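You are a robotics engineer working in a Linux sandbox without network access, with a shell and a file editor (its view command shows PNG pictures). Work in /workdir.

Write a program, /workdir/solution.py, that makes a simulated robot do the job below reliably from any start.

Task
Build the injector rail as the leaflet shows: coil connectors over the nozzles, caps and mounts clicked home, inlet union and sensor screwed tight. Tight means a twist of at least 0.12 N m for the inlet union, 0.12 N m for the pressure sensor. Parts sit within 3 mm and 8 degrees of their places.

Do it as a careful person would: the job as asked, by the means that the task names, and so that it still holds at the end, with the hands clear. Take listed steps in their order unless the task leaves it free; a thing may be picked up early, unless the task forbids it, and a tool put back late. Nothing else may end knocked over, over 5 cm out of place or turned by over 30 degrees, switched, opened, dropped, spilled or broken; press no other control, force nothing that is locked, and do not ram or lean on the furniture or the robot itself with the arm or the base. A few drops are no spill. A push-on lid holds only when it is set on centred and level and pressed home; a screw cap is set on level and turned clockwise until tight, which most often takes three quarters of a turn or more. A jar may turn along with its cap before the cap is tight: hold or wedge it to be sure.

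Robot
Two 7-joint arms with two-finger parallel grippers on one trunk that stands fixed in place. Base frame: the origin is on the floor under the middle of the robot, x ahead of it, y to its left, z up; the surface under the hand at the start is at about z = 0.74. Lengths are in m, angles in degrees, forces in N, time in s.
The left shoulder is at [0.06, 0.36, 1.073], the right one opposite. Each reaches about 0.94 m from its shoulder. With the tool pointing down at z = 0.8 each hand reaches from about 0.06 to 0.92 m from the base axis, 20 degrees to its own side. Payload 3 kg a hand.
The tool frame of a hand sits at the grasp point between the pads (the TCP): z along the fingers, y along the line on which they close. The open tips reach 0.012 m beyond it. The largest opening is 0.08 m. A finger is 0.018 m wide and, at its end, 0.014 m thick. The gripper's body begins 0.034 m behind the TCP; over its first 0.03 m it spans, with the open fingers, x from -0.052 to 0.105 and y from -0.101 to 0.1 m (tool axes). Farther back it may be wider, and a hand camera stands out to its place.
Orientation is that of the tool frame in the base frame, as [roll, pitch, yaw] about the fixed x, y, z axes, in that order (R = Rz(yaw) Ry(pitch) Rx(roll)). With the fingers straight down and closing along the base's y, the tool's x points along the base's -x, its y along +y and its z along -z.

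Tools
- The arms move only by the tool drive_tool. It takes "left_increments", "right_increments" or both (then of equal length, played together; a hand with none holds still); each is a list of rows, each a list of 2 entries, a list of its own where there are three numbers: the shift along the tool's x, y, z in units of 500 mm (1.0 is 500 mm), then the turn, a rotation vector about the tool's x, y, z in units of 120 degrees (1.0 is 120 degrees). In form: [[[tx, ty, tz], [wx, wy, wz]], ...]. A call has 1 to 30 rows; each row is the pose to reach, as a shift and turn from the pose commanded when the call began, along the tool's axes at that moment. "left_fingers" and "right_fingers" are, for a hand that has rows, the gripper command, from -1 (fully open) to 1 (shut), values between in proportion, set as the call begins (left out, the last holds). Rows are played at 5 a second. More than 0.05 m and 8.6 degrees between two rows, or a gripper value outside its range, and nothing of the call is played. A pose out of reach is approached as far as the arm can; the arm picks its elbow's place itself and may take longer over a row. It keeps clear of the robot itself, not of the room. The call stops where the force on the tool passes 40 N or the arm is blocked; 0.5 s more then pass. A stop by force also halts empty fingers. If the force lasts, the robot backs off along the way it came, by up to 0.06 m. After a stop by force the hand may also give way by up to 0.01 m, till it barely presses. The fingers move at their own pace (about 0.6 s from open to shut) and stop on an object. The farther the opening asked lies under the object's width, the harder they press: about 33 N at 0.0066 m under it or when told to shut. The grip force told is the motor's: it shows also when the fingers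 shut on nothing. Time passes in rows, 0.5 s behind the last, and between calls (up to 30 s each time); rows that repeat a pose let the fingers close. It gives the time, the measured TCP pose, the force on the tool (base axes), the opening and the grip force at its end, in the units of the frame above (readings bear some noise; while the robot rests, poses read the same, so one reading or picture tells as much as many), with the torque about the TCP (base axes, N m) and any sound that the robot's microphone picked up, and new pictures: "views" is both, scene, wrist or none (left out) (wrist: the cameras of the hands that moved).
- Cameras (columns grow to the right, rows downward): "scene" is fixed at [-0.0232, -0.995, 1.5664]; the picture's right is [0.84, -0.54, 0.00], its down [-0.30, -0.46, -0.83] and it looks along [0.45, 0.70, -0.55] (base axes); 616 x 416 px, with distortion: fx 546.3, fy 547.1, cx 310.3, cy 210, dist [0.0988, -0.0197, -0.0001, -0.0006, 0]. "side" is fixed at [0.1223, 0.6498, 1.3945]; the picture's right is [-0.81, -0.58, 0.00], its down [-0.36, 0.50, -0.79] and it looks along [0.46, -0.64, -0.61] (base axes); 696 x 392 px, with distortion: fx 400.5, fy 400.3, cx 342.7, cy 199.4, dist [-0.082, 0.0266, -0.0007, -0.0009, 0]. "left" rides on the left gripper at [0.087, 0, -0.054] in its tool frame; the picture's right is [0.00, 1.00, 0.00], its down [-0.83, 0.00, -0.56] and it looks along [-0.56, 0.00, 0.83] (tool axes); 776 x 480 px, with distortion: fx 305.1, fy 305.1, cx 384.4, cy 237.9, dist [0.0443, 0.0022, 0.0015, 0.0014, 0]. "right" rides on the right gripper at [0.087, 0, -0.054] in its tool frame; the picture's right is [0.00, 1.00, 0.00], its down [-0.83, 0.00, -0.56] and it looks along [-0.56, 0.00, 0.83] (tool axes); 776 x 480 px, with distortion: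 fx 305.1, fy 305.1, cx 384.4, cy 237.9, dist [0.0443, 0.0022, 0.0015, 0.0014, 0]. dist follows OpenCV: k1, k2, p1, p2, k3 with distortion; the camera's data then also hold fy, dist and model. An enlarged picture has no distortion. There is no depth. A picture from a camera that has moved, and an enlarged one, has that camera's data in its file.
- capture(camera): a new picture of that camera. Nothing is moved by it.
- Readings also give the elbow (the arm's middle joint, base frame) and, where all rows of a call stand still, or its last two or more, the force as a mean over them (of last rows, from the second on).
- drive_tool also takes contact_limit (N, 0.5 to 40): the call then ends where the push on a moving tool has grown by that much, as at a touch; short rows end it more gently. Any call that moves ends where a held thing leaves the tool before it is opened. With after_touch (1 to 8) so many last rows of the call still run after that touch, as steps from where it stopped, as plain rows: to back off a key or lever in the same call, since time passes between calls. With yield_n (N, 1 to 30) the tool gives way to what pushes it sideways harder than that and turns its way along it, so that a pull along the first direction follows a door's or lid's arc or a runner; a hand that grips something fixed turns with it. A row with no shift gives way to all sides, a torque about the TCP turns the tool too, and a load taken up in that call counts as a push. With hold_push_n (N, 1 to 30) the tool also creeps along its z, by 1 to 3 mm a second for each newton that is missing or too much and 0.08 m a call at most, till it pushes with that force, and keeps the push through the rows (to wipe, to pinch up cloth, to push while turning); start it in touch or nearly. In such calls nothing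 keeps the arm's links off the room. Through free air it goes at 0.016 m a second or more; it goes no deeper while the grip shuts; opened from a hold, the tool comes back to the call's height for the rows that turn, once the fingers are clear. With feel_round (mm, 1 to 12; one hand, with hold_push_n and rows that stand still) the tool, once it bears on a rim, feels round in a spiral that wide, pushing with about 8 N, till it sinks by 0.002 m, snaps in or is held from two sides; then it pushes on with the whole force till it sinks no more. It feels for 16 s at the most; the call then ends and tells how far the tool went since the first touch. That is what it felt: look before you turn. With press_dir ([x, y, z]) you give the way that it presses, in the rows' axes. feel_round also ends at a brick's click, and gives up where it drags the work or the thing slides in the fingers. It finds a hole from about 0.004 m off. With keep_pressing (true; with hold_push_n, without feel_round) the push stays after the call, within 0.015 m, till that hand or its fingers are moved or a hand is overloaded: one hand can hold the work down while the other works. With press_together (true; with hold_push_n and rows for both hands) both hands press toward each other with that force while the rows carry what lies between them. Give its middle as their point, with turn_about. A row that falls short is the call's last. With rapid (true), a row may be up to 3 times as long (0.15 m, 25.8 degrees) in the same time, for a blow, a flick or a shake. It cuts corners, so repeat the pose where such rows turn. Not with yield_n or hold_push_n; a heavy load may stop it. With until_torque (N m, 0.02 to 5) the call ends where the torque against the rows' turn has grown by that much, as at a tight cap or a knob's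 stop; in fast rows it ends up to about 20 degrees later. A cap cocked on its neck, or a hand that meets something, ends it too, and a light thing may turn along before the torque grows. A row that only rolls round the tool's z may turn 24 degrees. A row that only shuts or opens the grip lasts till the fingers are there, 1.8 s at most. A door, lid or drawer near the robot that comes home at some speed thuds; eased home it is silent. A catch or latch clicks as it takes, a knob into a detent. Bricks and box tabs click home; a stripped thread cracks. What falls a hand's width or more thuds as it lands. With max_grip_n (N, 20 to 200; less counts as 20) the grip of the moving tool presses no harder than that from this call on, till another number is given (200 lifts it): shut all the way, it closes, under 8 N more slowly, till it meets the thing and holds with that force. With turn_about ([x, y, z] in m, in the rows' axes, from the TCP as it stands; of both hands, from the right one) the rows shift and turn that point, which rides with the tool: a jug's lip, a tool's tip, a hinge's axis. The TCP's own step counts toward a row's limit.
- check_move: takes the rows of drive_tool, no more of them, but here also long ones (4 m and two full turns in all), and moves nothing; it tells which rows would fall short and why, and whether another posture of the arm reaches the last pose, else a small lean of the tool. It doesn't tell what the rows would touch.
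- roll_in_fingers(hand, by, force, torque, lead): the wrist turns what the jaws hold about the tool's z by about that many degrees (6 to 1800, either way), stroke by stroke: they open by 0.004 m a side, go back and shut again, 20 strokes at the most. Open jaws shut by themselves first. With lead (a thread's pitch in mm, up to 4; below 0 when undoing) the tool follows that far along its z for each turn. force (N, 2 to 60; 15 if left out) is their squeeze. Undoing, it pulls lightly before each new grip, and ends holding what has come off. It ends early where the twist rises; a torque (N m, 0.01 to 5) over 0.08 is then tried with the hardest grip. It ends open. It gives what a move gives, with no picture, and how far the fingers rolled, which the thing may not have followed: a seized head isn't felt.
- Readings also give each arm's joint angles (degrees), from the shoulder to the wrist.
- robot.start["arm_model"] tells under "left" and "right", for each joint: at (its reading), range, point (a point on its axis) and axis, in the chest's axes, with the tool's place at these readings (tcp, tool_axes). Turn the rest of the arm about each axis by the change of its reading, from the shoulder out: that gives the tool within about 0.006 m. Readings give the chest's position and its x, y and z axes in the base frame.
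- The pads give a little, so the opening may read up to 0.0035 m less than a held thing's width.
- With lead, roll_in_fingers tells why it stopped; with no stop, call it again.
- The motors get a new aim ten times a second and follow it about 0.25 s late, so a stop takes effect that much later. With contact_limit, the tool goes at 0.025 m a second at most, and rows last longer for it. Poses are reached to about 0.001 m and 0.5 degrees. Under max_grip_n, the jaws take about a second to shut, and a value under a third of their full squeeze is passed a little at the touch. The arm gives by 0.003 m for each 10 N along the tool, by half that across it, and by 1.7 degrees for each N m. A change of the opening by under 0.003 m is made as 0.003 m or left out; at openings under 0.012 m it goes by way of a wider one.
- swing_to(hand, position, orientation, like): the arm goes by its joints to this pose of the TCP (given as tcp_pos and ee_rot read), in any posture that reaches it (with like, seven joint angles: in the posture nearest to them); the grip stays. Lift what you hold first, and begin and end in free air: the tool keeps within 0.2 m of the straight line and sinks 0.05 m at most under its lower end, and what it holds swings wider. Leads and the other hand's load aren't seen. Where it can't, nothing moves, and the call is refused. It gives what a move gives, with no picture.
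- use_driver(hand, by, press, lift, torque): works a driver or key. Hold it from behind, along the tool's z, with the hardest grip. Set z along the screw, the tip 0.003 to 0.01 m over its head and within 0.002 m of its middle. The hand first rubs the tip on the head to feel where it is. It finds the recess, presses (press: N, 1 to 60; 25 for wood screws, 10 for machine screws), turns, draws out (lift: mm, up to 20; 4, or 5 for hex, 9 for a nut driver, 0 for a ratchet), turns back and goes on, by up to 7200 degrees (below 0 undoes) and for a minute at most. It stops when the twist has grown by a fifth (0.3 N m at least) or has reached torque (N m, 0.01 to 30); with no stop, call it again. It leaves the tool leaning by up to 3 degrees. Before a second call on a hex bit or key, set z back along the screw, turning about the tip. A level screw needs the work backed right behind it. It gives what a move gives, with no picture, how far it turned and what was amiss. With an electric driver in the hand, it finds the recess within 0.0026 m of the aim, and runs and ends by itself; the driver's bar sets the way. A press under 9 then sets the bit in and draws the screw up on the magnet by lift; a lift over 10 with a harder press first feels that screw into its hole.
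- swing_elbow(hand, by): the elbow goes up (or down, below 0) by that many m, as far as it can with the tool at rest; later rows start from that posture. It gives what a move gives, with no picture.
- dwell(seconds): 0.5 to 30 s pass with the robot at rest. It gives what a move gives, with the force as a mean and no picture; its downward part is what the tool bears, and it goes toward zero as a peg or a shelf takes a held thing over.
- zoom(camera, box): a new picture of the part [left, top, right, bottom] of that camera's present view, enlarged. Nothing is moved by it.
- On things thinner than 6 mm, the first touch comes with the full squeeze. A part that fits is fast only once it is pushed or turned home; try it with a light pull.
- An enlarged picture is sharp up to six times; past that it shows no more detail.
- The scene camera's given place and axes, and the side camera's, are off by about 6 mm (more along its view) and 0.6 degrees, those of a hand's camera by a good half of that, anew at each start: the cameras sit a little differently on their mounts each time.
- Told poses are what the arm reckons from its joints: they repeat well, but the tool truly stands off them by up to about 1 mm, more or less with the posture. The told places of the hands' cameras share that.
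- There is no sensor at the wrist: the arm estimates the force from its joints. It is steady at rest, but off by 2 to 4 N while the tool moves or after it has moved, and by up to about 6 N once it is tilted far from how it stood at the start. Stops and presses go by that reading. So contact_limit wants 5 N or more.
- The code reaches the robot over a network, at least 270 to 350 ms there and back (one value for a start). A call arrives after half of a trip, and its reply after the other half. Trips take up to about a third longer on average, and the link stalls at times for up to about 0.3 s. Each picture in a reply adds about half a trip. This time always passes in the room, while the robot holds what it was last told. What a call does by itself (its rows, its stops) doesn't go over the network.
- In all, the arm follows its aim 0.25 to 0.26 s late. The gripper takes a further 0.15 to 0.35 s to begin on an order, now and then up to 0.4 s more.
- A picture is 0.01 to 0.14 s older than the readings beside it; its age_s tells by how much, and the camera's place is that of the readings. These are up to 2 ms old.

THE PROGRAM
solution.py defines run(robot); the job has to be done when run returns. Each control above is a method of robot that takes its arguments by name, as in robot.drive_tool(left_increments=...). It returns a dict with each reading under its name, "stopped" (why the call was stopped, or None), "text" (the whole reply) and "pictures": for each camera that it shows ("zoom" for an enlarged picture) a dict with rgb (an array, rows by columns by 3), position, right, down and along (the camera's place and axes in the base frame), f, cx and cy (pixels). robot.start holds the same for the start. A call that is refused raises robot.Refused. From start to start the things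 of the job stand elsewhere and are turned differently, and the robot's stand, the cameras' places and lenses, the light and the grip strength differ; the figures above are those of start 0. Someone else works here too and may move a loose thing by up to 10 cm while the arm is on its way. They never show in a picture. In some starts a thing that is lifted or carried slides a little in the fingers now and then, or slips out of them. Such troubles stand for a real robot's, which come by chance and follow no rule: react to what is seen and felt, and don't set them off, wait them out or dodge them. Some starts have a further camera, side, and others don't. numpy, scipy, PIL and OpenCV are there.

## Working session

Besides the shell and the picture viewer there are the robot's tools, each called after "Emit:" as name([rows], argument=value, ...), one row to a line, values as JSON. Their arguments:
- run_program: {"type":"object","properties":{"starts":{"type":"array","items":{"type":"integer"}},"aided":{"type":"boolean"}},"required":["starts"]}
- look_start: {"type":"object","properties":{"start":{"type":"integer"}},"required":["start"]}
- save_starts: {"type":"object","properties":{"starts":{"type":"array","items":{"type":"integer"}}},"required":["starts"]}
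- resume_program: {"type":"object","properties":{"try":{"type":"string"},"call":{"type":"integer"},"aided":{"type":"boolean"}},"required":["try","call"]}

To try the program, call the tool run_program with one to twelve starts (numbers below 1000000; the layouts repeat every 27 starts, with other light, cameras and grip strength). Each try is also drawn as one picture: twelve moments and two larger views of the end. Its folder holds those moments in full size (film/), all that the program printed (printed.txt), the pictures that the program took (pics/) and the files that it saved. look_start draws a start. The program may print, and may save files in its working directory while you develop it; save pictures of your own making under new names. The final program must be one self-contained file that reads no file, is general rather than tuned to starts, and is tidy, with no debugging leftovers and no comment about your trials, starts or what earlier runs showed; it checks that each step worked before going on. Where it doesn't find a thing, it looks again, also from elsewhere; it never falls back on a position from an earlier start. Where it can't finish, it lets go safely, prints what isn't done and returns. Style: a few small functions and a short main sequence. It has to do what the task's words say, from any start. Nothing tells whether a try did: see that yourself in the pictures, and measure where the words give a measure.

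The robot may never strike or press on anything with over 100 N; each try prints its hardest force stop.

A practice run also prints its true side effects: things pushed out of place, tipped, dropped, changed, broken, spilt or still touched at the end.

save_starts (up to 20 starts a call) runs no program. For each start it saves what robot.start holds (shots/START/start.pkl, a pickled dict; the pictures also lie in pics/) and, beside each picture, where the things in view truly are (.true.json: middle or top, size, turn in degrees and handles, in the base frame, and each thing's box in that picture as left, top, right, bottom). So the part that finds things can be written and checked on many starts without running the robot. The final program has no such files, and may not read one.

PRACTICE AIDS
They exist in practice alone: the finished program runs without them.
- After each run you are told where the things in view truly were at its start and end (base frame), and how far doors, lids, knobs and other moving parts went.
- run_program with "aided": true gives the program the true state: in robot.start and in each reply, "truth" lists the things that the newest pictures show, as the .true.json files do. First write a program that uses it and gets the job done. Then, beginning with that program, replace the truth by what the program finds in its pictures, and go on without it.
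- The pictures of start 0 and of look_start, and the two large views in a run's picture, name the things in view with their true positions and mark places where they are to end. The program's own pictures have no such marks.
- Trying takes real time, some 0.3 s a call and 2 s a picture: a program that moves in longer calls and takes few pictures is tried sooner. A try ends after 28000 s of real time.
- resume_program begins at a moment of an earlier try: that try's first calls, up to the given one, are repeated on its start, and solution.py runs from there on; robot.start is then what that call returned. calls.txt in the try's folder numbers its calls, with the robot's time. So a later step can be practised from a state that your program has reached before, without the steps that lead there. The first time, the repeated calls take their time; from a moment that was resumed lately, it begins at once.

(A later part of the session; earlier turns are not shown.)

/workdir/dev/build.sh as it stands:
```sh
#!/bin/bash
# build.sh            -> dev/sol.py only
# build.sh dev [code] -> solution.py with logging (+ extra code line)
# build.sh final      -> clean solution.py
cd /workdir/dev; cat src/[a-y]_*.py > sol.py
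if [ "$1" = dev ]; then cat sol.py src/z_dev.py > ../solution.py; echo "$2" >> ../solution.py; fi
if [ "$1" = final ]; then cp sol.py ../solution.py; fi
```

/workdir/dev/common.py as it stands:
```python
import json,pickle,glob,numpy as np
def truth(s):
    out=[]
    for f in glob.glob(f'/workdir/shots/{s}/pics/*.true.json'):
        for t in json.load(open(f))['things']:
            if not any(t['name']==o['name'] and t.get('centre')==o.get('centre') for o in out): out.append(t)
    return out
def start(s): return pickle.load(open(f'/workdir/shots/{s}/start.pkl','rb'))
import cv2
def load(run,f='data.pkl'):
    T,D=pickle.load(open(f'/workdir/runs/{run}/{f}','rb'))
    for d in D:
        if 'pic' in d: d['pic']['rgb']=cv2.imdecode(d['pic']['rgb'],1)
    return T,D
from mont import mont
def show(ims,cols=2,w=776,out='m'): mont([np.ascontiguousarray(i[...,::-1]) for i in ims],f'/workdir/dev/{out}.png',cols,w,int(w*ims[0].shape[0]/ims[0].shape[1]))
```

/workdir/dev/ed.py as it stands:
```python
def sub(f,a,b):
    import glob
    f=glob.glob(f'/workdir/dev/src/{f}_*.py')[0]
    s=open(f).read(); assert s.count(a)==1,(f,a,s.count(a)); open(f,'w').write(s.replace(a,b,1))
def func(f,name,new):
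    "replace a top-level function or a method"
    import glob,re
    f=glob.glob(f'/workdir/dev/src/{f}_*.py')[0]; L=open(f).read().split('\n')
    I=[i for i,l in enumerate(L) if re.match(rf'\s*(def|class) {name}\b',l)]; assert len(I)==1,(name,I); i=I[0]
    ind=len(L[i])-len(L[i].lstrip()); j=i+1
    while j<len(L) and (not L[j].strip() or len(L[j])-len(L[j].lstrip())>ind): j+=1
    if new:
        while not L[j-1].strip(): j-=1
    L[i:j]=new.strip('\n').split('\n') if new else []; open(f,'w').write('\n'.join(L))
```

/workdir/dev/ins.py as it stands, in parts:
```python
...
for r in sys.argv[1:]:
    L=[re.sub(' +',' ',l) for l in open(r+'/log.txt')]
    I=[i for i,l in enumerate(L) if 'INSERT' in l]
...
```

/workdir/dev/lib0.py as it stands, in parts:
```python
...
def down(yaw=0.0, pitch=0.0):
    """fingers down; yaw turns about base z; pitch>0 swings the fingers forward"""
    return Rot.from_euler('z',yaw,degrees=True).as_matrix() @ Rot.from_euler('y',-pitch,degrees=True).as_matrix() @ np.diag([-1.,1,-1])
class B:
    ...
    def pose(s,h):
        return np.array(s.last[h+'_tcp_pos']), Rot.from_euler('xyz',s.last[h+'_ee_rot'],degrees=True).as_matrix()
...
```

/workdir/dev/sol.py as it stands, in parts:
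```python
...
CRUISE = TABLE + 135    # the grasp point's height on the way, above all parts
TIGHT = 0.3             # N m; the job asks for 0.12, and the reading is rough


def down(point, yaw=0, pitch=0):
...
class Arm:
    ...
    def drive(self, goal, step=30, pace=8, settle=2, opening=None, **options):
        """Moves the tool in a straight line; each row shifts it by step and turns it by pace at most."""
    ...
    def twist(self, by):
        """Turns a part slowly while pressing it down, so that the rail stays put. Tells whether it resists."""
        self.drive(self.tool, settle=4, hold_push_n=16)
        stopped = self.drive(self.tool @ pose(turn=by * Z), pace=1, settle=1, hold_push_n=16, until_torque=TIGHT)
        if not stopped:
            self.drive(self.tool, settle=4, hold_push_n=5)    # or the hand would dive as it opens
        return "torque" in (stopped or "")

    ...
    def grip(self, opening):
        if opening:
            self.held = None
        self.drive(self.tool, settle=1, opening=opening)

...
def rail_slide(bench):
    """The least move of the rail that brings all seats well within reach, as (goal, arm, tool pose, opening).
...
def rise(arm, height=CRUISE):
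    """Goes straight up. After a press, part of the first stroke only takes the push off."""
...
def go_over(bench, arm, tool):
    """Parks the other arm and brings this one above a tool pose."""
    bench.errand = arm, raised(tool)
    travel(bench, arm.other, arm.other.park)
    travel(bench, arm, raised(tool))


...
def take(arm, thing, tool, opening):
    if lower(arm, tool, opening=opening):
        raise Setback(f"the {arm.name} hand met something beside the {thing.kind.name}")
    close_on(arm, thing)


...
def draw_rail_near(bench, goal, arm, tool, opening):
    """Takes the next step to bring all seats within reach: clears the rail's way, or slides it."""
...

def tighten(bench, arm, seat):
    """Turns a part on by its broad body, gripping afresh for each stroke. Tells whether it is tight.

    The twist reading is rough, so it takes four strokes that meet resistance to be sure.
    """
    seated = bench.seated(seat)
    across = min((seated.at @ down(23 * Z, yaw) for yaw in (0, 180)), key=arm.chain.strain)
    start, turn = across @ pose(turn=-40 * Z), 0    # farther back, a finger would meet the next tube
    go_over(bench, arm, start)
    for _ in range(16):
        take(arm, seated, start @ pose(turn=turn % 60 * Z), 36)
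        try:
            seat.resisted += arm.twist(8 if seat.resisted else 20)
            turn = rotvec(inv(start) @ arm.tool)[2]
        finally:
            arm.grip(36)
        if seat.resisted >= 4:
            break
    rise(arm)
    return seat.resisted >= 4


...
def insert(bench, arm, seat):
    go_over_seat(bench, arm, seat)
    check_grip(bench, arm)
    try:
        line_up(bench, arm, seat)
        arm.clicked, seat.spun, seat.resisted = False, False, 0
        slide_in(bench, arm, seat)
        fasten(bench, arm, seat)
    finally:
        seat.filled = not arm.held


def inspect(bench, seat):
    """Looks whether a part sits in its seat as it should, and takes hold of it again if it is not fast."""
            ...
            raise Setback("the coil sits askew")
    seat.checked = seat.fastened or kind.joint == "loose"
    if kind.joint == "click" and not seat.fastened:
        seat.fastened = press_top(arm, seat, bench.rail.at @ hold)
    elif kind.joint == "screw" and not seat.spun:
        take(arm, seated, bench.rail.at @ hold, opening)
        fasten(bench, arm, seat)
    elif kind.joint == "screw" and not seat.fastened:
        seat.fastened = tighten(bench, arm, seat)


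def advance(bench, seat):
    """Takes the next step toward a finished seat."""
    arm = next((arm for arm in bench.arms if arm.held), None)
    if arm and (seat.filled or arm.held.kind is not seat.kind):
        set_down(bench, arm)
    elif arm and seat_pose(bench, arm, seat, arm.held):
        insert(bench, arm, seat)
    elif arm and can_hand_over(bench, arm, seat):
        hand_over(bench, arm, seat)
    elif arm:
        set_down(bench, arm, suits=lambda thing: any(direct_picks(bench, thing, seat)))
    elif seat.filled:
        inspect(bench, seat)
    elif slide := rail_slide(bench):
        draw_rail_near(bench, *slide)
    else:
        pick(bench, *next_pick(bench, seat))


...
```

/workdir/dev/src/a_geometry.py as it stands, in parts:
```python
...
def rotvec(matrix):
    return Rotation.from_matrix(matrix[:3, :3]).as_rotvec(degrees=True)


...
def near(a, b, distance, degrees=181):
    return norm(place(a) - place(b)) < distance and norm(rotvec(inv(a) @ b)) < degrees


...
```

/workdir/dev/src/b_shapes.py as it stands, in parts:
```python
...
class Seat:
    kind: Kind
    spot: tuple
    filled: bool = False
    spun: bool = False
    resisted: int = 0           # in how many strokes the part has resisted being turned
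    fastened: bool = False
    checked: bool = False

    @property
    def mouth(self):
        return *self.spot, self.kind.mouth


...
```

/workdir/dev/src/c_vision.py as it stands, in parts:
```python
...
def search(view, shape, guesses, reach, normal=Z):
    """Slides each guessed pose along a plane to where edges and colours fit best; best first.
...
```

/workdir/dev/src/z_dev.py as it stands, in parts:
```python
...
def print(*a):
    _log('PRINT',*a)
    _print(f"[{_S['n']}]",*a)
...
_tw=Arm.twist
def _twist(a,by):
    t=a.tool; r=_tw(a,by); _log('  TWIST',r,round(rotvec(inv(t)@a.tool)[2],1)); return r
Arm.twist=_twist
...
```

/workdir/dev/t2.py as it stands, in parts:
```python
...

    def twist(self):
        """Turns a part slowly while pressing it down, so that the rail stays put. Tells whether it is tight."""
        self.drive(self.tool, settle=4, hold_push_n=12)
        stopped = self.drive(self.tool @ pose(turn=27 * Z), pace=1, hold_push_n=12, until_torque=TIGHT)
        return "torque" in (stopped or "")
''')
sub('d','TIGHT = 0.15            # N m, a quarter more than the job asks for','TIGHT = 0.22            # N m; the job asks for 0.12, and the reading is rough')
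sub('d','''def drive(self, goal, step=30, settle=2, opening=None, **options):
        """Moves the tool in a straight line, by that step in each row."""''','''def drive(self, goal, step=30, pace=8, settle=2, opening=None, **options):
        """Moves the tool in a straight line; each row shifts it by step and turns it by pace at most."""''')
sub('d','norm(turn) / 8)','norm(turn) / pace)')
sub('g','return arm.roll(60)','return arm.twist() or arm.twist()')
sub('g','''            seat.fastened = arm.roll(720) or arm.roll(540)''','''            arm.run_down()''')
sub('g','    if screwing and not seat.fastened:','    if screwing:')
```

```bash
cd /workdir/dev; ./lg 040_start341 608 775 "missing" | grep -v "> None None" | cut -c1-170 | head -90
```

```text
[608 1521s] INSPECT coil(17, -11.5)
[611 1530s] fit sight_rail 0.68 [0.6 0.8 0.3] [ 0. -0.1 0.2]
[612 1530s] presence coil 0.50
[612 1530s] fit inspect 0.59 [ 0.3 -0.2 0.2] [ 0.1 -0.1 -0.3]
[612 1530s] PICK coil@[741.3 13.1 13.7] t0 h-89 right [741.3 13.1 25.7] y1 p12 36.04
[614 1538s] identify [741.3 13.1 13.7] -> coil@[741.3 13.6 13.9] t0 h-89 1.0 [(0.72, 'coil'), (0.61, 'coil')]
[617 1548s] < drive_tool right [741.3 13.6 26.1] F [-0.9, 0.1, -0.9] op 25.5 25.0 []
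[618 1550s] SET_DOWN right
[618 1550s] BARE_PLACE right
[619 1554s] < swing_to right [429.9 79.6 135.5] F [0.9, 0.5, -1.8] op 0.0 19.9 ['heard: thud', 'stopped (right hand): the held thing left the tool; the commanded pose is 
[619 1554s] PRINT Setback: the coil slipped out of the right hand.
[619 1554s] LOOK_ROUND coil
[619 1554s] SCAN right [429.9 79.6 135.5] y90 p12
[626 1566s] SCAN left [419.7 83.8 230.4] y0 p-0
[632 1583s] SCAN left [569.8 84.5 229.9] y0 p-0
[636 1590s] SCAN right [ 419.6 -107.1 230.2] y-0 p-0
[643 1606s] SCAN left [419.6 273.9 230.6] y-0 p-0
[650 1623s] SCAN right [ 570.3 -106.7 230.3] y-0 p-0
[653 1629s] SCAN left [570.4 273.7 230. ] y-0 p-0
[655 1632s] SCAN left [720. 83.2 229.6] y-0 p-0
[659 1641s] SCAN right [ 719.5 -106.2 230. ] y-0 p-0
[662 1648s] SCAN left [720. 274. 229.7] y0 p-0
[674 1661s] SCAN right [ 420.7 -296.3 230.4] y0 p0
[677 1665s] SCAN left [419.7 425.9 230.2] y0 p-0
[682 1672s] SCAN right [ 569.9 -296. 229.8] y-0 p-0
[685 1677s] SCAN left [570.1 426. 229.6] y0 p-0
[688 1682s] SCAN right [ 719.6 -296.1 229.7] y0 p0
[693 1691s] SCAN left [720. 426.6 229.9] y0 p-0
[697 1697s] SCAN right [ 420.5 -486.1 230.3] y0 p0
[699 1700s] SCAN right [ 570.4 -485.5 229.8] y0 p-0
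[701 1703s] SCAN right [ 719.8 -486.2 229.7] y-0 p-0
[712 1717s] SCAN left [570.2 84.5 230.6] y90 p-0
[719 1732s] SCAN right [ 419.5 -105.6 230.9] y90 p0
[727 1753s] SCAN left [419.6 274.1 230.3] y90 p-0
[730 1759s] SCAN right [ 570.9 -105.2 229.8] y90 p0
[738 1778s] SCAN left [570. 273.9 229.9] y90 p0
[742 1787s] SCAN right [ 719.4 -106.3 230.1] y90 p-0
[745 1795s] SCAN right [ 420.2 -295.3 230.4] y90 p0
[748 1801s] SCAN left [420.1 426. 230.2] y90 p0
[751 1808s] SCAN right [ 570. -295.5 229.5] y90 p-0
[754 1814s] SCAN left [570. 426.4 229.6] y90 p0
[757 1821s] SCAN right [ 720.2 -295.7 230. ] y90 p-0
[759 1824s] SCAN right [ 420.4 -485.8 229.9] y90 p0
[761 1826s] SCAN right [ 570.3 -486.1 230.1] y90 p0
[763 1830s] SCAN right [ 719.5 -486.4 230.2] y90 p0
[766 1837s] SCAN left [419.8 84.1 229.9] y-90 p-0
[768 1837s] identify [431.6 62.8 12. ] -> coil@[431.9 76.5 19.4] t93 h-176 0.68 [(0.48, 'plunger'), (0.43, 'coil')]
[768 1837s] PICK coil@[431.9 76.5 19.4] t93 h-176 left [432.1 70. 19.8] y-86 p25 35.99
[770 1842s] PRINT Setback: the coil is not where it was.
[770 1842s] LOOK_ROUND coil
[770 1842s] SCAN left [432.2 70.1 135.3] y-87 p25
```

```bash
cd /workdir/dev; cat > scr.py <<'E'
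"scr.py runs..: per stroke: result, turn, opening at grip > at end, z at end"
import sys,re
for r in sys.argv[1:]:
    ops=[]
    for l in open(r+'/log.txt'):
        l=re.sub(' +',' ',l.strip())
        if 'TIGHTEN' in l: print('\n'+r[-3:],l.split()[4][:3],end=': '); ops=[]; first=True
        m=re.search(r'< drive_tool \w+ \[(.*?)\] F \[(.*?)\] op ([\d.]+) ([\d.]+)',l)
        if m: ops.append((float(m[3]),float(m[1].split()[2]),float(m[4])))
        if 'TWIST' in l:
            k=l.split()[3]=='True'; o=ops[-3:] if k else ops[-4:]
            if first: print(f'{o[0][2]:.0f}N',end=' '); first=False
            print(f"{'T' if k else '-'}{float(l.split()[4]):.0f}"+(f"({o[0][0]}>{o[-1][0]} z{o[-1][1]:.0f})" if abs(o[0][0]-o[-1][0])>.45 or o[-1][1]<41 else ''),end=' '); ops=[]
print()
E
python scr.py ../runs/040_*; a=$(grep -n TIGHTEN ../runs/039_start319/log.txt | head -1 | cut -d: -f1); tail -n +$a ../runs/039_start319/log.txt | head -42 | tr -s ' ' | sed -E 's/.*\[ ?[-0-9.]+ +[-0-9.]+ +([-0-9.]+) ?\] F.*op ([0-9.]+) .*/\1:\2/' | tr '\n' ' '
```

```text
336 inl: 30N -20 -20 -20 -20 T6 T1 T0 T0 
336 pre: 30N -20 -20 -20 -20 T15 T3 T1 T1 
337 inl: 29N -20(21.4>19.1 z42) -20 -20 -20 -20 T15 -8(19.3>20.2 z41) -8(20.5>21.4 z41) -8(21.4>21.9 z41) -8(21.9>21.9 z41) -8(21.9>21.4 z41) -8(21.4>20.7 z41) -8(20.7>19.3 z40) T4 T2 -8(19.3>20.2 z40) 
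337 inl: 29N -8(20.0>20.9 z41) T2 
337 pre: 29N -20 -20 -20 -20 T16(21.6>22.1 z44) T4 T7 T2 
338 inl: 35N -20 -20(21.6>19.1 z42) T11 -8 -8 -8 -8 -8 -8 -8 -8 T3 T1 T1 
338 pre: 35N -20 -20 -20 -20 -20 T15 T2 T1 T1 
339 inl: 38N -20(21.4>18.9 z42) -20 -20 -20 -19 T18 T1 T1 T0 
339 pre: 37N -20 -20 -20 -20 -20 -20 -20 T1 T2 T1 T2 
340 inl: 30N -20(22.0>22.0 z35) -20 -20 -20 -20 T18 T1 -8(19.4>20.5 z42) -8(20.5>21.2 z41) -8(21.2>22.0 z41) -8 -8(22.0>21.2 z42) -8(21.2>20.5 z42) -7(20.2>19.1 z42) T4 T1 
340 pre: 30N -20 -20 -20 T11 -8 -7 -8 T4 T2 T2 
341 inl: 25N -20 -20 -20 -20 -20 -19(18.9>19.6 z45) -20(19.4>21.8 z41) -20(21.8>21.3 z39) T18(21.3>19.1 z40) T1 -7(19.4>20.0 z41) -8(19.8>21.1 z40) -8(20.9>21.8 z41) -8 -8 -8(21.6>20.9 z44) 
341 inl: 25N -8(19.8>20.9 z40) -8(20.9>21.6 z41) -8(21.6>22.0 z40) -8(22.0>22.0 z39) -8(21.8>21.3 z40) -8(21.3>20.0 z40) -8(20.0>19.1 z42) T2 T2 
341 pre: 25N -20 -20 -20 -20 T11 -8 T4 T5 -8 T7 
342 inl: 29N -20 -20 -20 -20 -20 -20(19.0>19.2 z41) T2 -8(19.5>20.8 z40) -8(20.5>21.0 z40) 
343 inl: 37N -20 -20 -20 -16(21.6>19.2 z42) -20 T20 T2 T1 T1 
343 pre: 36N T20 -8 -8 -8 -8 -8 -8 -8 -8 T2 T7 T0 
344 inl: 38N -20(20.8>18.9 z43) -20 -20 -20 -20 -20 -20 -20 -20 -20 -20 -20 -20 -19 T17 T1 
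344 inl: 38N -8 -8(20.1>21.1 z42) -8(21.1>21.7 z42) -8 -8 -8(21.4>20.5 z42) T7(20.5>18.9 z41) T4 
344 pre: 38N -20 -20 -20 -19 T10 T1 -8 T3 T3 
345 inl: 28N -20 -20(21.6>19.2 z42) -20 -20 T8 -7(19.4>20.3 z42) -8(20.3>21.1 z41) -8(21.1>21.8 z41) -8 -8(21.8>21.4 z41) -8(21.4>20.6 z41) -8(20.3>19.4 z45) T4 T1 T1 
345 pre: 28N -20 -20 -20 -20 -20 T14 T1 T1 -8 T5 
346 inl: 30N -20 -20(21.3>19.2 z41) -20 -20 T16 -7 T0 T1 T2 
346 pre: 30N -20 -20 T8 -8 -8 -8 -8 -8 -8 -8 -8 -8 T5 T1 T4 
347 inl: 35N -20 -20 -20 -20 -19 T2 T3 T1 T1 
347 pre: 34N T19 -8 -8 -8 T7 -8 -8 T6 -8 -7 -8 T2 
[104 319s] TIGHTEN right inlet union(-96, -11.5) 44.:21.8 44.:21.8 43.:21.8 43.:21.8 44.2:21.8 43.8:21.8 42.4:21.8 42.4:21.8 44.:21.8 43.5:21.8 41.6:21.8 41.6:21.8 44.7:21.8 44.:21.8 42.8:21.8 42.9:21.8 43.9:21.8 43.2:21.8 41.7:21.8 41.7:21.8 43.6:21.8 42.7:21.8 39.:21.8 39.:21.8 44.2:21.8 42.7:21.5 40.4:19.1 40.4:19.1 44.4:19.1 44.3:19.1 43.1:19.1 44.:19.1 44.:19.1 43.8:19.1 44.2:19.1 44.1:19.1 42.2:19.9 42.1:19.9 44.2:19.9 43.1:19.9 40.7:21.1 
```

```bash
cd /workdir/dev; cat > e_.py <<'E'
from ed import *
func('d','twist','''    def twist(self):
        """Turns a part slowly while pressing it down, so that the rail stays put. Counts the signs that it is tight.

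        The twist reading is rough, so a stroke that stalls at once is one sign. A hexagon that prises the
        fingers apart leaves no doubt.
        """
        before, width = self.tool, self.opening
        self.drive(self.tool, settle=4, hold_push_n=16)
        stopped = self.drive(self.tool @ pose(turn=15 * Z), pace=1, settle=1, hold_push_n=16, until_torque=TIGHT)
        if not stopped:
            self.drive(self.tool, settle=4, hold_push_n=5)    # or the hand would dive as it opens
        if self.opening > width + 0.75:
            return SURE
        return int("torque" in (stopped or "") and near(self.tool, before, 10, 3.5))
''')
sub('d','''TIGHT = 0.3             # N m; the job asks for 0.12, and the reading is rough
''','''TIGHT = 0.3             # N m; the job asks for 0.12, and the reading is rough
SURE = 3                # how many signs it takes to call a part tight
''')
func('g','tighten','''def tighten(bench, arm, seat):
    """Turns a part on by its broad body, gripping afresh for each stroke."""
    seated = bench.seated(seat)
    across = min((seated.at @ down(23 * Z, yaw) for yaw in (0, 180)), key=arm.chain.strain)
    start, turn = across @ pose(turn=-40 * Z), 0    # farther back, a finger would meet the next tube
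    go_over(bench, arm, start)
    for _ in range(16):
        take(arm, seated, start @ pose(turn=turn % 60 * Z), 36)
        try:
            seat.signs += arm.twist()
            turn = rotvec(inv(start) @ arm.tool)[2]
        finally:
            arm.grip(36)
        if seat.signs >= SURE:
            seat.fastened = True
            break
    rise(arm)
''')
sub('g','        seat.fastened = tighten(bench, arm, seat)','        tighten(bench, arm, seat)')
sub('b','''    resisted: int = 0           # in how many strokes the part has resisted being turned
''','''    signs: int = 0              # that the part in it is tight
''')
sub('g','seat.spun, seat.resisted =','seat.spun, seat.signs =')
sub('g','''    elif seat.filled:
        inspect(bench, seat)
    elif slide := rail_slide(bench):
        draw_rail_near(bench, *slide)
''','''    elif slide := rail_slide(bench):
        draw_rail_near(bench, *slide)
    elif seat.filled:
        inspect(bench, seat)
''')
sub('z','''def _twist(a,by):
    t=a.tool; r=_tw(a,by);''','''def _twist(a):
    t=a.tool; r=_tw(a);''')
E
python e_.py; ./build.sh; sed -i "s/k=l.split()\[3\]=='True'/k=float(l.split()[4])<14/; s/{'T' if k else '-'}/{l.split()[3]}:/" scr.py
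grep -n "identify \[4[23]" ../runs/040_start341/log.txt | awk -F'[][]' '$2+0>619' | tr -s ' ' | cut -c1-170 | head -12; grep -h identify ../runs/040_start339/log.txt | awk '{n=substr($1,2)+0} n>492&&n<535' | tr -s ' '| grep coil | cut -c1-170 | head -14; grep -h identify ../runs/040_start344/log.txt | awk '{n=substr($1,2)+0} n>559&&n<625' | tr -s ' ' | grep coil| cut -c1-170 | head; cat vv.py; cat src/c_vision.py | sed -n '1,298p'
```

```text
442:[621 1554s] identify [433.4 67.8 12. ] -> None None [(0.39, 'plunger'), (0.37, 'plunger')]
443:[622 1554s] identify [424.2 84.5 12. ] -> None None [(0.43, 'plunger'), (0.37, 'plunger')]
448:[628 1566s] identify [435.4 61.1 12. ] -> None None [(0.42, 'plunger'), (0.38, 'coil')]
449:[629 1566s] identify [435.4 82.1 12. ] -> None None [(0.41, 'plunger'), (0.39, 'plunger')]
457:[638 1590s] identify [433.6 66.3 12. ] -> None None [(0.42, 'plunger'), (0.35, 'plunger')]
459:[640 1590s] identify [426. 85.4 12. ] -> None None [(0.37, 'plunger'), (0.35, 'coil')]
460:[641 1590s] identify [424. 49. 12.] -> None None [(0.41, 'plunger'), (0.35, 'plunger')]
463:[645 1606s] identify [433.5 71. 12. ] -> None None [(0.49, 'plunger'), (0.39, 'plunger')]
464:[646 1606s] identify [425.9 90.2 12. ] -> None None [(0.49, 'plunger'), (0.39, 'plunger')]
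466:[648 1606s] identify [425.9 51.9 12. ] -> None None [(0.5, 'plunger'), (0.33, 'plunger')]
491:[679 1665s] identify [425.9 100.4 12. ] -> None None [(0.41, 'plunger'), (0.38, 'plunger')]
492:[680 1665s] identify [437.4 85.1 12. ] -> None None [(0.43, 'plunger'), (0.36, 'rubber mount')]
[495 1249s] identify [397.9 299. 12. ] -> coil@[394.9 286.4 11.5] t89 h-34 0.77 [(0.56, 'coil'), (0.51, 'coil')]
[496 1249s] identify [405.4 321.4 12. ] -> None None [(0.45, 'coil'), (0.43, 'coil')]
[498 1258s] identify [394.9 286.4 11.5] -> None None [(0.54, 'coil'), (0.44, 'coil')]
[500 1258s] identify [396.9 306.2 12. ] -> None None [(0.52, 'coil'), (0.44, 'rubber mount')]
[503 1264s] identify [385.8 300.8 12. ] -> coil@[395. 287.3 11.5] t90 h-37 0.9 [(0.65, 'coil'), (0.51, 'coil')]
[506 1272s] identify [395. 287.3 11.5] -> None None [(0.64, 'coil'), (0.62, 'coil')]
[508 1272s] identify [387. 305.7 12. ] -> None None [(0.67, 'coil'), (0.62, 'coil')]
[509 1272s] identify [402.2 292.5 12. ] -> None None [(0.65, 'coil'), (0.61, 'coil')]
[512 1280s] identify [385.8 300.7 12. ] -> coil@[394.9 287.1 11.6] t90 h-37 0.9 [(0.65, 'coil'), (0.51, 'coil')]
[515 1288s] identify [394.9 287.1 11.6] -> None None [(0.53, 'coil'), (0.52, 'coil')]
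[517 1288s] identify [396.9 306.3 12. ] -> None None [(0.49, 'coil'), (0.48, 'coil')]
[520 1295s] identify [385.8 300.7 12. ] -> coil@[395.2 287.5 11.6] t90 h-37 0.91 [(0.65, 'coil'), (0.52, 'coil')]
[523 1302s] identify [395.2 287.5 11.6] -> None None [(0.66, 'coil'), (0.61, 'coil')]
[525 1302s] identify [389. 305.7 12. ] -> None None [(0.65, 'coil'), (0.61, 'coil')]
[590 1436s] identify [612.2 609. 12. ] -> coil@[608. 606.9 12.6] t90 h40 0.85 [(0.62, 'coil'), (0.53, 'coil')]
[594 1451s] identify [864. 24.9 13.6] -> None None [(0.6, 'coil'), (0.58, 'coil')]
[596 1451s] identify [869.3 16.1 12. ] -> None None [(0.59, 'coil'), (0.58, 'coil')]
[597 1451s] identify [871.2 35. 12. ] -> None None [(0.6, 'coil'), (0.58, 'plunger')]
[602 1467s] identify [871.5 26.4 12. ] -> coil@[866. 25.7 13.6] t0 h166 0.98 [(0.69, 'coil'), (0.59, 'coil')]
[605 1478s] identify [866. 25.7 13.6] -> None None [(0.59, 'coil'), (0.56, 'coil')]
[608 1478s] identify [873.2 35.1 12. ] -> None None [(0.59, 'coil'), (0.58, 'plunger')]
[612 1492s] identify [871.5 26.4 12. ] -> coil@[866.2 26.1 13.8] t0 h166 0.99 [(0.69, 'coil'), (0.59, 'coil')]
[615 1502s] identify [608. 606.9 12.6] -> coil@[609.7 608. 12.1] t85 h60 0.73 [(0.61, 'coil'), (0.59, 'coil')]
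"vv.py cols width files... : show saved views with fitted outlines"
import sys,pickle,glob
from sol import *
from common import show
np.set_printoptions(precision=2,suppress=True,linewidth=170)
KN={k.name:k for k in (RAIL,PLATE,*LEAFLET)}
def lv(f):
    d=pickle.load(open(f,'rb')); v=View(np.float32(cv2.imdecode(d['jpg'],1)),d['focal'],d['centre'],d['camera'])
    v.screens=[(KN[s].shape if s in KN else finger_shape(s),at) for s,at in d['screens']]
    v.items=[Thing(KN[k],at) for k,at in d['items']]; v.truth=d['truth']; v.name=f
    return v
def u8(v): return np.clip(v.rgb,0,255).astype(np.uint8)
def draw(v,t,im=None,col=(0,255,0)):
    im=u8(v) if im is None else im
    for u in v.outline(t.kind.shape,t.at)[1]: cv2.circle(im,tuple((u*16).round().astype(int)),18,col,-1,cv2.LINE_AA,4)
    return im
def label(im,s): cv2.putText(im,s,(5,28),0,0.9,(255,255,0),2); return im
if __name__=='__main__':
    ims=[]
    for f in sys.argv[3:]:
        v=lv(f); ims.append(label(draw(v,v.items[0]) if v.items else u8(v),f.split('start')[-1][:-4]))
    show(ims,int(sys.argv[1]),int(sys.argv[2]))

# ---------------------------------------------------------------- fitting shapes to pictures

WOOD = np.float32([165, 140, 105])
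CLIPPED = 244
FLAT = (2, 2, 0.7, 0.2, 0.2, 2)    # the slack of a large thing that lies flat on the table


def gradients(rgb, blur):
    """The colour gradient's structure tensor (xx, xy, yy) at each pixel."""
    dy, dx = np.gradient(cv2.GaussianBlur(rgb, (0, 0), blur), axis=(0, 1))
    return np.dstack([(dx * dx).sum(2), (dx * dy).sum(2), (dy * dy).sum(2)])


def edge_power(tensor, nx, ny):
    """The squared gradient along a direction, where it mainly runs that way."""
    along = tensor[..., 0] * nx * nx + 2 * tensor[..., 1] * nx * ny + tensor[..., 2] * ny * ny
    return np.maximum(along - 4 * (tensor[..., 0] + tensor[..., 2] - along), 0)


def tints(rgb):
    """Redness, yellowness and lightness; shade changes only the last."""
    return np.log(rgb + 8) @ np.float32([[1, 0, 1 / 3], [-1, 1, 1 / 3], [0, -1, 1 / 3]])


def wood_around(tint, width):
    """The tint of the table's wood near each pixel, followed gradually into glare and shade."""
    sparse = tint[::4, ::4]
    wood = np.broadcast_to(tints(WOOD), sparse.shape)
    window = (int(width / 4) + 1,) * 2
    for limits in (0.09, 0.09, 0.6), (0.05, 0.06, 0.4), (0.04, 0.05, 0.4):
        wooden = np.float32((abs(sparse - wood) < limits).all(2))
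        wood = ((cv2.blur(sparse * wooden[..., None], window) + 0.03 * wood)
                / (cv2.blur(wooden, window) + 0.03)[..., None])
    return cv2.resize(wood, tint.shape[1::-1])


def white_balance(rgb):
    """Gains that give the table, which fills most of this picture, the colour of wood."""
    red, yellow, _ = tints(np.float32(rgb)).transpose(2, 0, 1)
    usual = np.percentile(yellow[rgb[..., 1] < CLIPPED], 60)
    reds = red[(abs(yellow - usual) < 0.06) & (rgb[..., 0] < CLIPPED)]
    return WOOD / ((WOOD[1] + 8) * np.exp([np.median(reds if len(reds) else red), 0, -usual]) - 8)


def balanced(rgb, gains):
    """A picture without its camera's colour cast. Clipped red is filled in as for wood; glare is white."""
    levels = np.float32(rgb * gains)
    levels[..., 0] = np.maximum(levels[..., 0], (rgb[..., 0] > CLIPPED) * levels[..., 1] * WOOD[0] / WOOD[1])
    levels[(rgb[..., 1] > 248) & (levels[..., 2] > 215)] = 255
    return levels


class View:
    """A picture without distortion, and the pose of its camera."""

    def __init__(self, rgb, focal, centre, camera):
        self.rgb, self.focal, self.centre, self.camera = rgb, focal, np.array(centre), camera
        self.eye = place(camera)
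        self.size = np.array(rgb.shape[1::-1])
        self.screens = []

    def project(self, points):
        local = (points - self.eye) @ self.camera[:3, :3]
        return local[..., :2] / np.maximum(local[..., 2:], 1) * self.focal + self.centre

    def onto(self, pixels, point, normal=Z):
        """Where the pixels' rays meet a plane."""
        rays = (pixels - self.centre) / self.focal @ self.camera[:3, :2].T + axis(self.camera)
        return self.eye + rays * ((point - self.eye) @ normal / (rays @ normal))[..., None]

    def scale(self, point):
        return self.focal / max((point - self.eye) @ axis(self.camera), 50)

    def shows(self, points):
        """Which points are in the frame and not behind one of the screens (shape, pose)."""
        pixels = self.project(points)
        seen = ((pixels > 2) & (pixels < self.size - 3)).all(1)
        for shape, at in self.screens:
            seen &= ~shape.hides(apply(inv(at), points), apply(inv(at), self.eye), skin=-0.5)
        return seen

    def outline(self, shape, at):
        """Points, pixels, picture normals and weights of a shape's edges in sight."""
        points, directions, weights = shape.outline(apply(inv(at), self.eye))
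        points, directions = apply(at, points), directions @ at[:3, :3].T
        pixels = self.project(points)
        normals = unit(self.project(points + 0.1 * directions) - pixels)[:, ::-1] * [1, -1]
        seen = self.shows(points)
        return points[seen], pixels[seen], normals[seen], weights[seen]

    def silhouette(self, shape, at):
        mask = np.zeros(self.rgb.shape[:2], np.uint8)
        for corners in shape.pieces:
            pixels = self.project(apply(at, corners)).clip(-5000, 5000).round().astype(np.int32)
            cv2.fillConvexPoly(mask, cv2.convexHull(pixels), 1)
        return mask

    def clear(self, margin=0):
        """Which pixels show none of the screens, nor lie within so many pixels of one."""
        covered = np.any([self.silhouette(shape, at) for shape, at in self.screens], axis=0)
        return ~ndimage.maximum_filter(covered, 2 * margin + 1)

    def odd(self):
        """How much each pixel looks like an unknown thing: not bare table, and near a sharp edge."""
        clear = self.clear(4)
        edged = ndimage.maximum_filter((self.tensor[..., 0] + self.tensor[..., 2]) * clear, 15) > 120
        return (1 - self.bare) * edged * clear

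    def seen_from(self, frame):
        """The same view with all places given in another frame."""
        view = View(self.rgb, self.focal, self.centre, inv(frame) @ self.camera)
        view.screens = [(shape, inv(frame) @ at) for shape, at in self.screens]
        return view

    def shrunk(self, factor):
        rgb = cv2.resize(self.rgb, None, fx=factor, fy=factor, interpolation=cv2.INTER_AREA)
        view = View(rgb, self.focal * factor, (self.centre + 0.5) * factor - 0.5, self.camera)
        view.screens = self.screens
        return view

    @cached_property
    def tensor(self):
        return gradients(self.rgb, 1.2)

    @cached_property
    def bare(self):
        """How much each pixel looks like the table: its wood, or glare on it."""
        return np.maximum(self.colours["wood"], self.rgb[..., 1] > 235)

    @cached_property
    def colours(self):
        """How well each pixel matches each colour (0 to 1), judged against the wood near it."""
        tint = tints(cv2.GaussianBlur(self.rgb, (0, 0), 0.8))
        wood = wood_around(tint, 70 * self.focal / max(self.eye[2] - TABLE, 150))
        red, yellow, light = (tint - wood).transpose(2, 0, 1)
        reddish = ramp(red - np.maximum(yellow, 0), 0.1, 0.3)
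        blue = ramp(-red - yellow, 0.7, 0.95)
        brass = ramp(yellow, 0.08, 0.22) * (1 - reddish)
        plain = 1 - np.maximum.reduce([reddish, blue, brass])
        grey = ramp(-yellow / wood[..., 1], 0.25, 0.55) * plain
        return {"red": reddish, "blue": blue, "brass": brass, "grey": grey,
                "black": ramp(-light + 0.25 * grey, 0.45, 0.85) * plain,
                "steel": np.maximum(grey, ramp(-light, 0.15, 0.45) * plain),
                "wood": (abs(red) < 0.13) * plain * (1 - grey) * ramp(light, -0.5, -0.3)}


def search(view, shape, guesses, reach, normal=Z):
    """Slides each guessed pose along a plane to where edges and colours fit best; best first.

    reach is how far, or a pair: how far up and down the picture, and how far across it.
    """
    middle = apply(guesses[0], shape.middle)
    view = view.shrunk(min(1, 2.4 / shape.step / view.scale(middle)))
    span = (np.full(2, reach) * view.scale(middle)).astype(int) + 1
    tensor = gradients(view.rgb, 0.7)
    powers = [edge_power(tensor, np.cos(t), np.sin(t)) for t in np.arange(12) * np.pi / 12]
    layers = [cv2.blur(cv2.dilate(p / (p + 200), np.ones((2, 2))), (2, 2), anchor=(0, 0))
              for p in powers] + list(view.colours.values())
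    layers = np.pad(np.float32(layers), [(0, 0), *zip(span, span)], constant_values=0.2)
    windows = np.lib.stride_tricks.sliding_window_view(layers, 2 * span + 1, axis=(1, 2))
    layer_of = {colour: 12 + k for k, colour in enumerate(view.colours)}

    def votes(layer, pixels, weights):
        every = slice(None, None, 1 + len(pixels) // 200)
        columns, rows = pixels[every].round().astype(int).T
        return np.tensordot(np.float32(weights[every] / (weights[every].sum() + 1)),
                            windows[np.array(layer, int)[every], rows, columns], 1)

    found = []
    for guess in guesses:
        _, pixels, normals, weights = view.outline(shape, guess)
        score = 0.6 * votes(np.round(bearing(normals.T) / 15) % 12, pixels, weights)
        points, colours, sizes = shape.face(apply(inv(guess), view.eye))
        seen = view.shows(apply(guess, points))
        score += 0.4 * votes([layer_of[colour] for colour in colours[seen]],
                             view.project(apply(guess, points[seen])), sizes[seen])
        offset = (np.unravel_index(score.argmax(), score.shape) - span)[::-1]
        middle = apply(guess, shape.middle)
        shift = view.onto(view.project(middle) + offset, middle, normal) - middle
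        found.append((score.max(), moved(guess, shift)))
    return sorted(found, key=first, reverse=True)


def edge_peaks(view, shape, at, reach):
    """Per outline point: how it moves with the pose, and the picture's edges across it."""
    points, pixels, normals, weights = view.outline(shape, at)
    scale = view.scale(apply(at, shape.middle))
    offsets = np.linspace(-reach, reach, 41)
    if not len(points):
        return np.zeros((0, 6)), np.zeros((0, 39)), np.zeros((0, 39)), weights
    lines = np.float32(pixels[:, None] + normals[:, None] * offsets[:, None] * scale)
    tensor = cv2.remap(view.tensor, lines[..., 0], lines[..., 1], cv2.INTER_CUBIC)
    power = edge_power(tensor, normals[:, :1], normals[:, 1:])
    before, here, after = power[:, :-2], power[:, 1:-1], power[:, 2:]
    strengths = ((here > before) & (here >= after)) * here / (here + 12 + 0.1 * power.max(1)[:, None])
    between = np.clip((before - after) / (2 * (before - 2 * here + after) - 1e-6), -0.5, 0.5)
    pull = np.stack([((view.project(points + 0.01 * way) - pixels) * normals).sum(1)
                     for way in np.eye(3)], axis=1) / (0.01 * scale)
    motion = np.hstack([pull, np.radians(np.cross(points - apply(at, shape.middle), pull))])
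    return motion, offsets[1:-1] + between * reach / 20, strengths, weights


def refine(views, shape, start, slack, widths=(0.9, 0.55, 0.3, 0.2)):
    """Draws a pose onto the pictures' edges. Gives the share of edges that were met, and the pose.

    slack is how far it may well be off: three shifts and three turns, along the outer axes.
    """
    middle = apply(start, shape.middle)
    stiffness = np.diag(1 / np.square(slack, dtype=float))
    change, at = np.zeros(6), start
    for width in widths:
        width = max(width, 0.7 / views[0].scale(middle))
        motion, offsets, strengths, weights = (
            np.concatenate(column)
            for column in zip(*[edge_peaks(view, shape, at, 3.5 * width) for view in views]))
        step = np.zeros(6)
        for _ in range(12):
            votes = strengths * np.exp(-0.5 * ((offsets - (motion @ step)[:, None]) / width) ** 2)
            met = votes.sum(1)
            rows = motion.T * weights / (met + 0.15) / (8 * width ** 2)
            step = np.linalg.solve(rows * met @ motion + stiffness,
                                   rows @ (votes * offsets).sum(1) - stiffness @ change)
        change += step
        at = pose(middle + change[:3], change[3:]) @ pose(-middle) @ start
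    return np.minimum(met, 1) @ weights / (weights.sum() + 5), at


def colour_match(view, shape, at, only=None):
    points, colours, sizes = shape.face(apply(inv(at), view.eye))
    seen = view.shows(apply(at, points)) & (colours == (only or colours))
    pixels = view.project(apply(at, points[seen])).round().astype(int)
    matches = [view.colours[colour][row, column]
               for colour, (column, row) in zip(colours[seen], pixels)]
    return matches @ sizes[seen] / (sizes[seen].sum() + 0.5)


def polish(view, shape, at, slack):
    """The fit nearest to a pose, as (score from 0 to 1, pose)."""
    met, at = refine([view], shape, at, slack)
    return 0.65 * met + 0.35 * colour_match(view, shape, at), at


def fit(view, shape, guesses, reach, slack, normal=Z):
    """The best fit within reach of any of the guessed poses."""
    found = search(view, shape, guesses, reach, normal)
    for closer in (45, 8):
        if reach > closer + 15:
            again = [moved(at, turn=turn * normal) for _, at in found[:4] for turn in (-2, 0, 2)]
            found = search(view, shape, again, closer, normal)
    return max((polish(view, shape, at, slack) for score, at in found[:4] if score > found[0][0] - 0.06),
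               key=first)


def fit_held(view, held):
    """The best fit of a part that may have slid or turned between the fingers, in the tool frame."""
    shape, ray = held.kind.shape, unit(held.middle - view.eye)
    starts = [held.at]
    for turn in (0, -6, 6, -12, 12, -19, 19, -27, 27):
        guesses = [pose(depth * ray, turn * Y) @ held.at @ pose(turn=roll * Z) for depth in range(-8, 9, 2)
                   for roll in ((0, -20, 20) if held.kind is UNION else (0,))]
        starts += [at for _, at in search(view, shape, guesses, (8, 1), ray)[:3]]
    fits = [polish(view, shape, at, (2, 0.7, 2, 1, 4, 2)) for at in starts]
    return max(fits, key=lambda entry: entry[0] - 0.01 * min(held.distance(entry[1]), 5))


class Fingers:
    """Straight edges of the fully open fingers in the tool frame, to calibrate the camera by."""

    middle = np.zeros(3)
    lines = np.array([
        [(6.30, 41.51, 11.73), (6.75, 51.04, 11.64)], [(8.43, 54.39, 9.36), (8.75, 54.29, -4.81)],
        [(8.65, 55.44, -5.18), (10.20, 65.17, -22.01)], [(5.34, 40.08, 12.36), (2.27, 40.0, 12.41)],
        [(-9.28, 48.19, -5.87), (-10.42, 56.40, -20.06)], [(8.62, 49.46, -5.83), (8.54, 49.51, 8.7)],
        [(-9.32, 39.79, -4.90), (-9.54, 47.36, -4.99)], [(-9.05, 40.1, -5.26), (-9.06, 40.0, 1.68)],
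        [(8.64, 48.09, -5.57), (-8.8, 48.07, -5.6)], [(-3.27, 52.01, -23.08), (-10.79, 51.66, -23.55)]])

    def outline(self, eye):
        lines = np.vstack([self.lines, self.lines * (1, -1, 1)])
        points = np.linspace(lines[:, 0], lines[:, 1], 16)[1:-1]
        directions = np.broadcast_to(unit(lines[:, 1] - lines[:, 0]), points.shape)
        return points.reshape(-1, 3), directions.reshape(-1, 3), np.ones(points.size // 3)

    def find(self, views):
        """Where the fingers seem to stand in views taken in the tool frame: (score, pose)."""
        shifts = np.mgrid[-13:13:0.8, -10:10:0.8, -13:13:0.8].reshape(3, -1).T
        score = 0
        for view in views:
            view = view.shrunk(0.25)
            tensor = cv2.blur(view.tensor, (2, 2))
            points, _, normals, _ = view.outline(self, np.eye(4))
            for point, normal in zip(points[::3], normals[::3]):
                columns, rows = view.project(point + shifts).clip(0, view.size - 1).round().astype(int).T
                power = edge_power(tensor[rows, columns], *normal)
                score = score + power / (power + 200)
        return refine(views, self, pose(shifts[score.argmax()]), (5, 5, 5, 0.5, 0.5, 0.5),
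                      widths=(0.7, 0.4, 0.25, 0.12, 0.1))
```

```bash
cd /workdir/dev; R=../runs/040_start; OMP_NUM_THREADS=1 python vv.py 3 1500 ${R}341/v0621_id.pkl ${R}341/v0628_id.pkl ${R}341/v0768_id.pkl ${R}339/v0498_id.pkl ${R}339/v0503_id.pkl ${R}339/v0506_id.pkl ${R}344/v0594_id.pkl ${R}344/v0602_id.pkl ${R}344/v0615_id.pkl; python -c "
from PIL import Image; print(Image.open('m.png').size)"
```

```text
(4500, 2787)
```

```bash
cd /workdir/dev; R=../runs/040_start; OMP_NUM_THREADS=1 python vv.py 3 480 ${R}341/v0621_id.pkl ${R}341/v0628_id.pkl ${R}341/v0768_id.pkl ${R}339/v0498_id.pkl ${R}339/v0503_id.pkl ${R}339/v0506_id.pkl ${R}344/v0594_id.pkl ${R}344/v0602_id.pkl ${R}344/v0615_id.pkl
```

```text
(no output)
```

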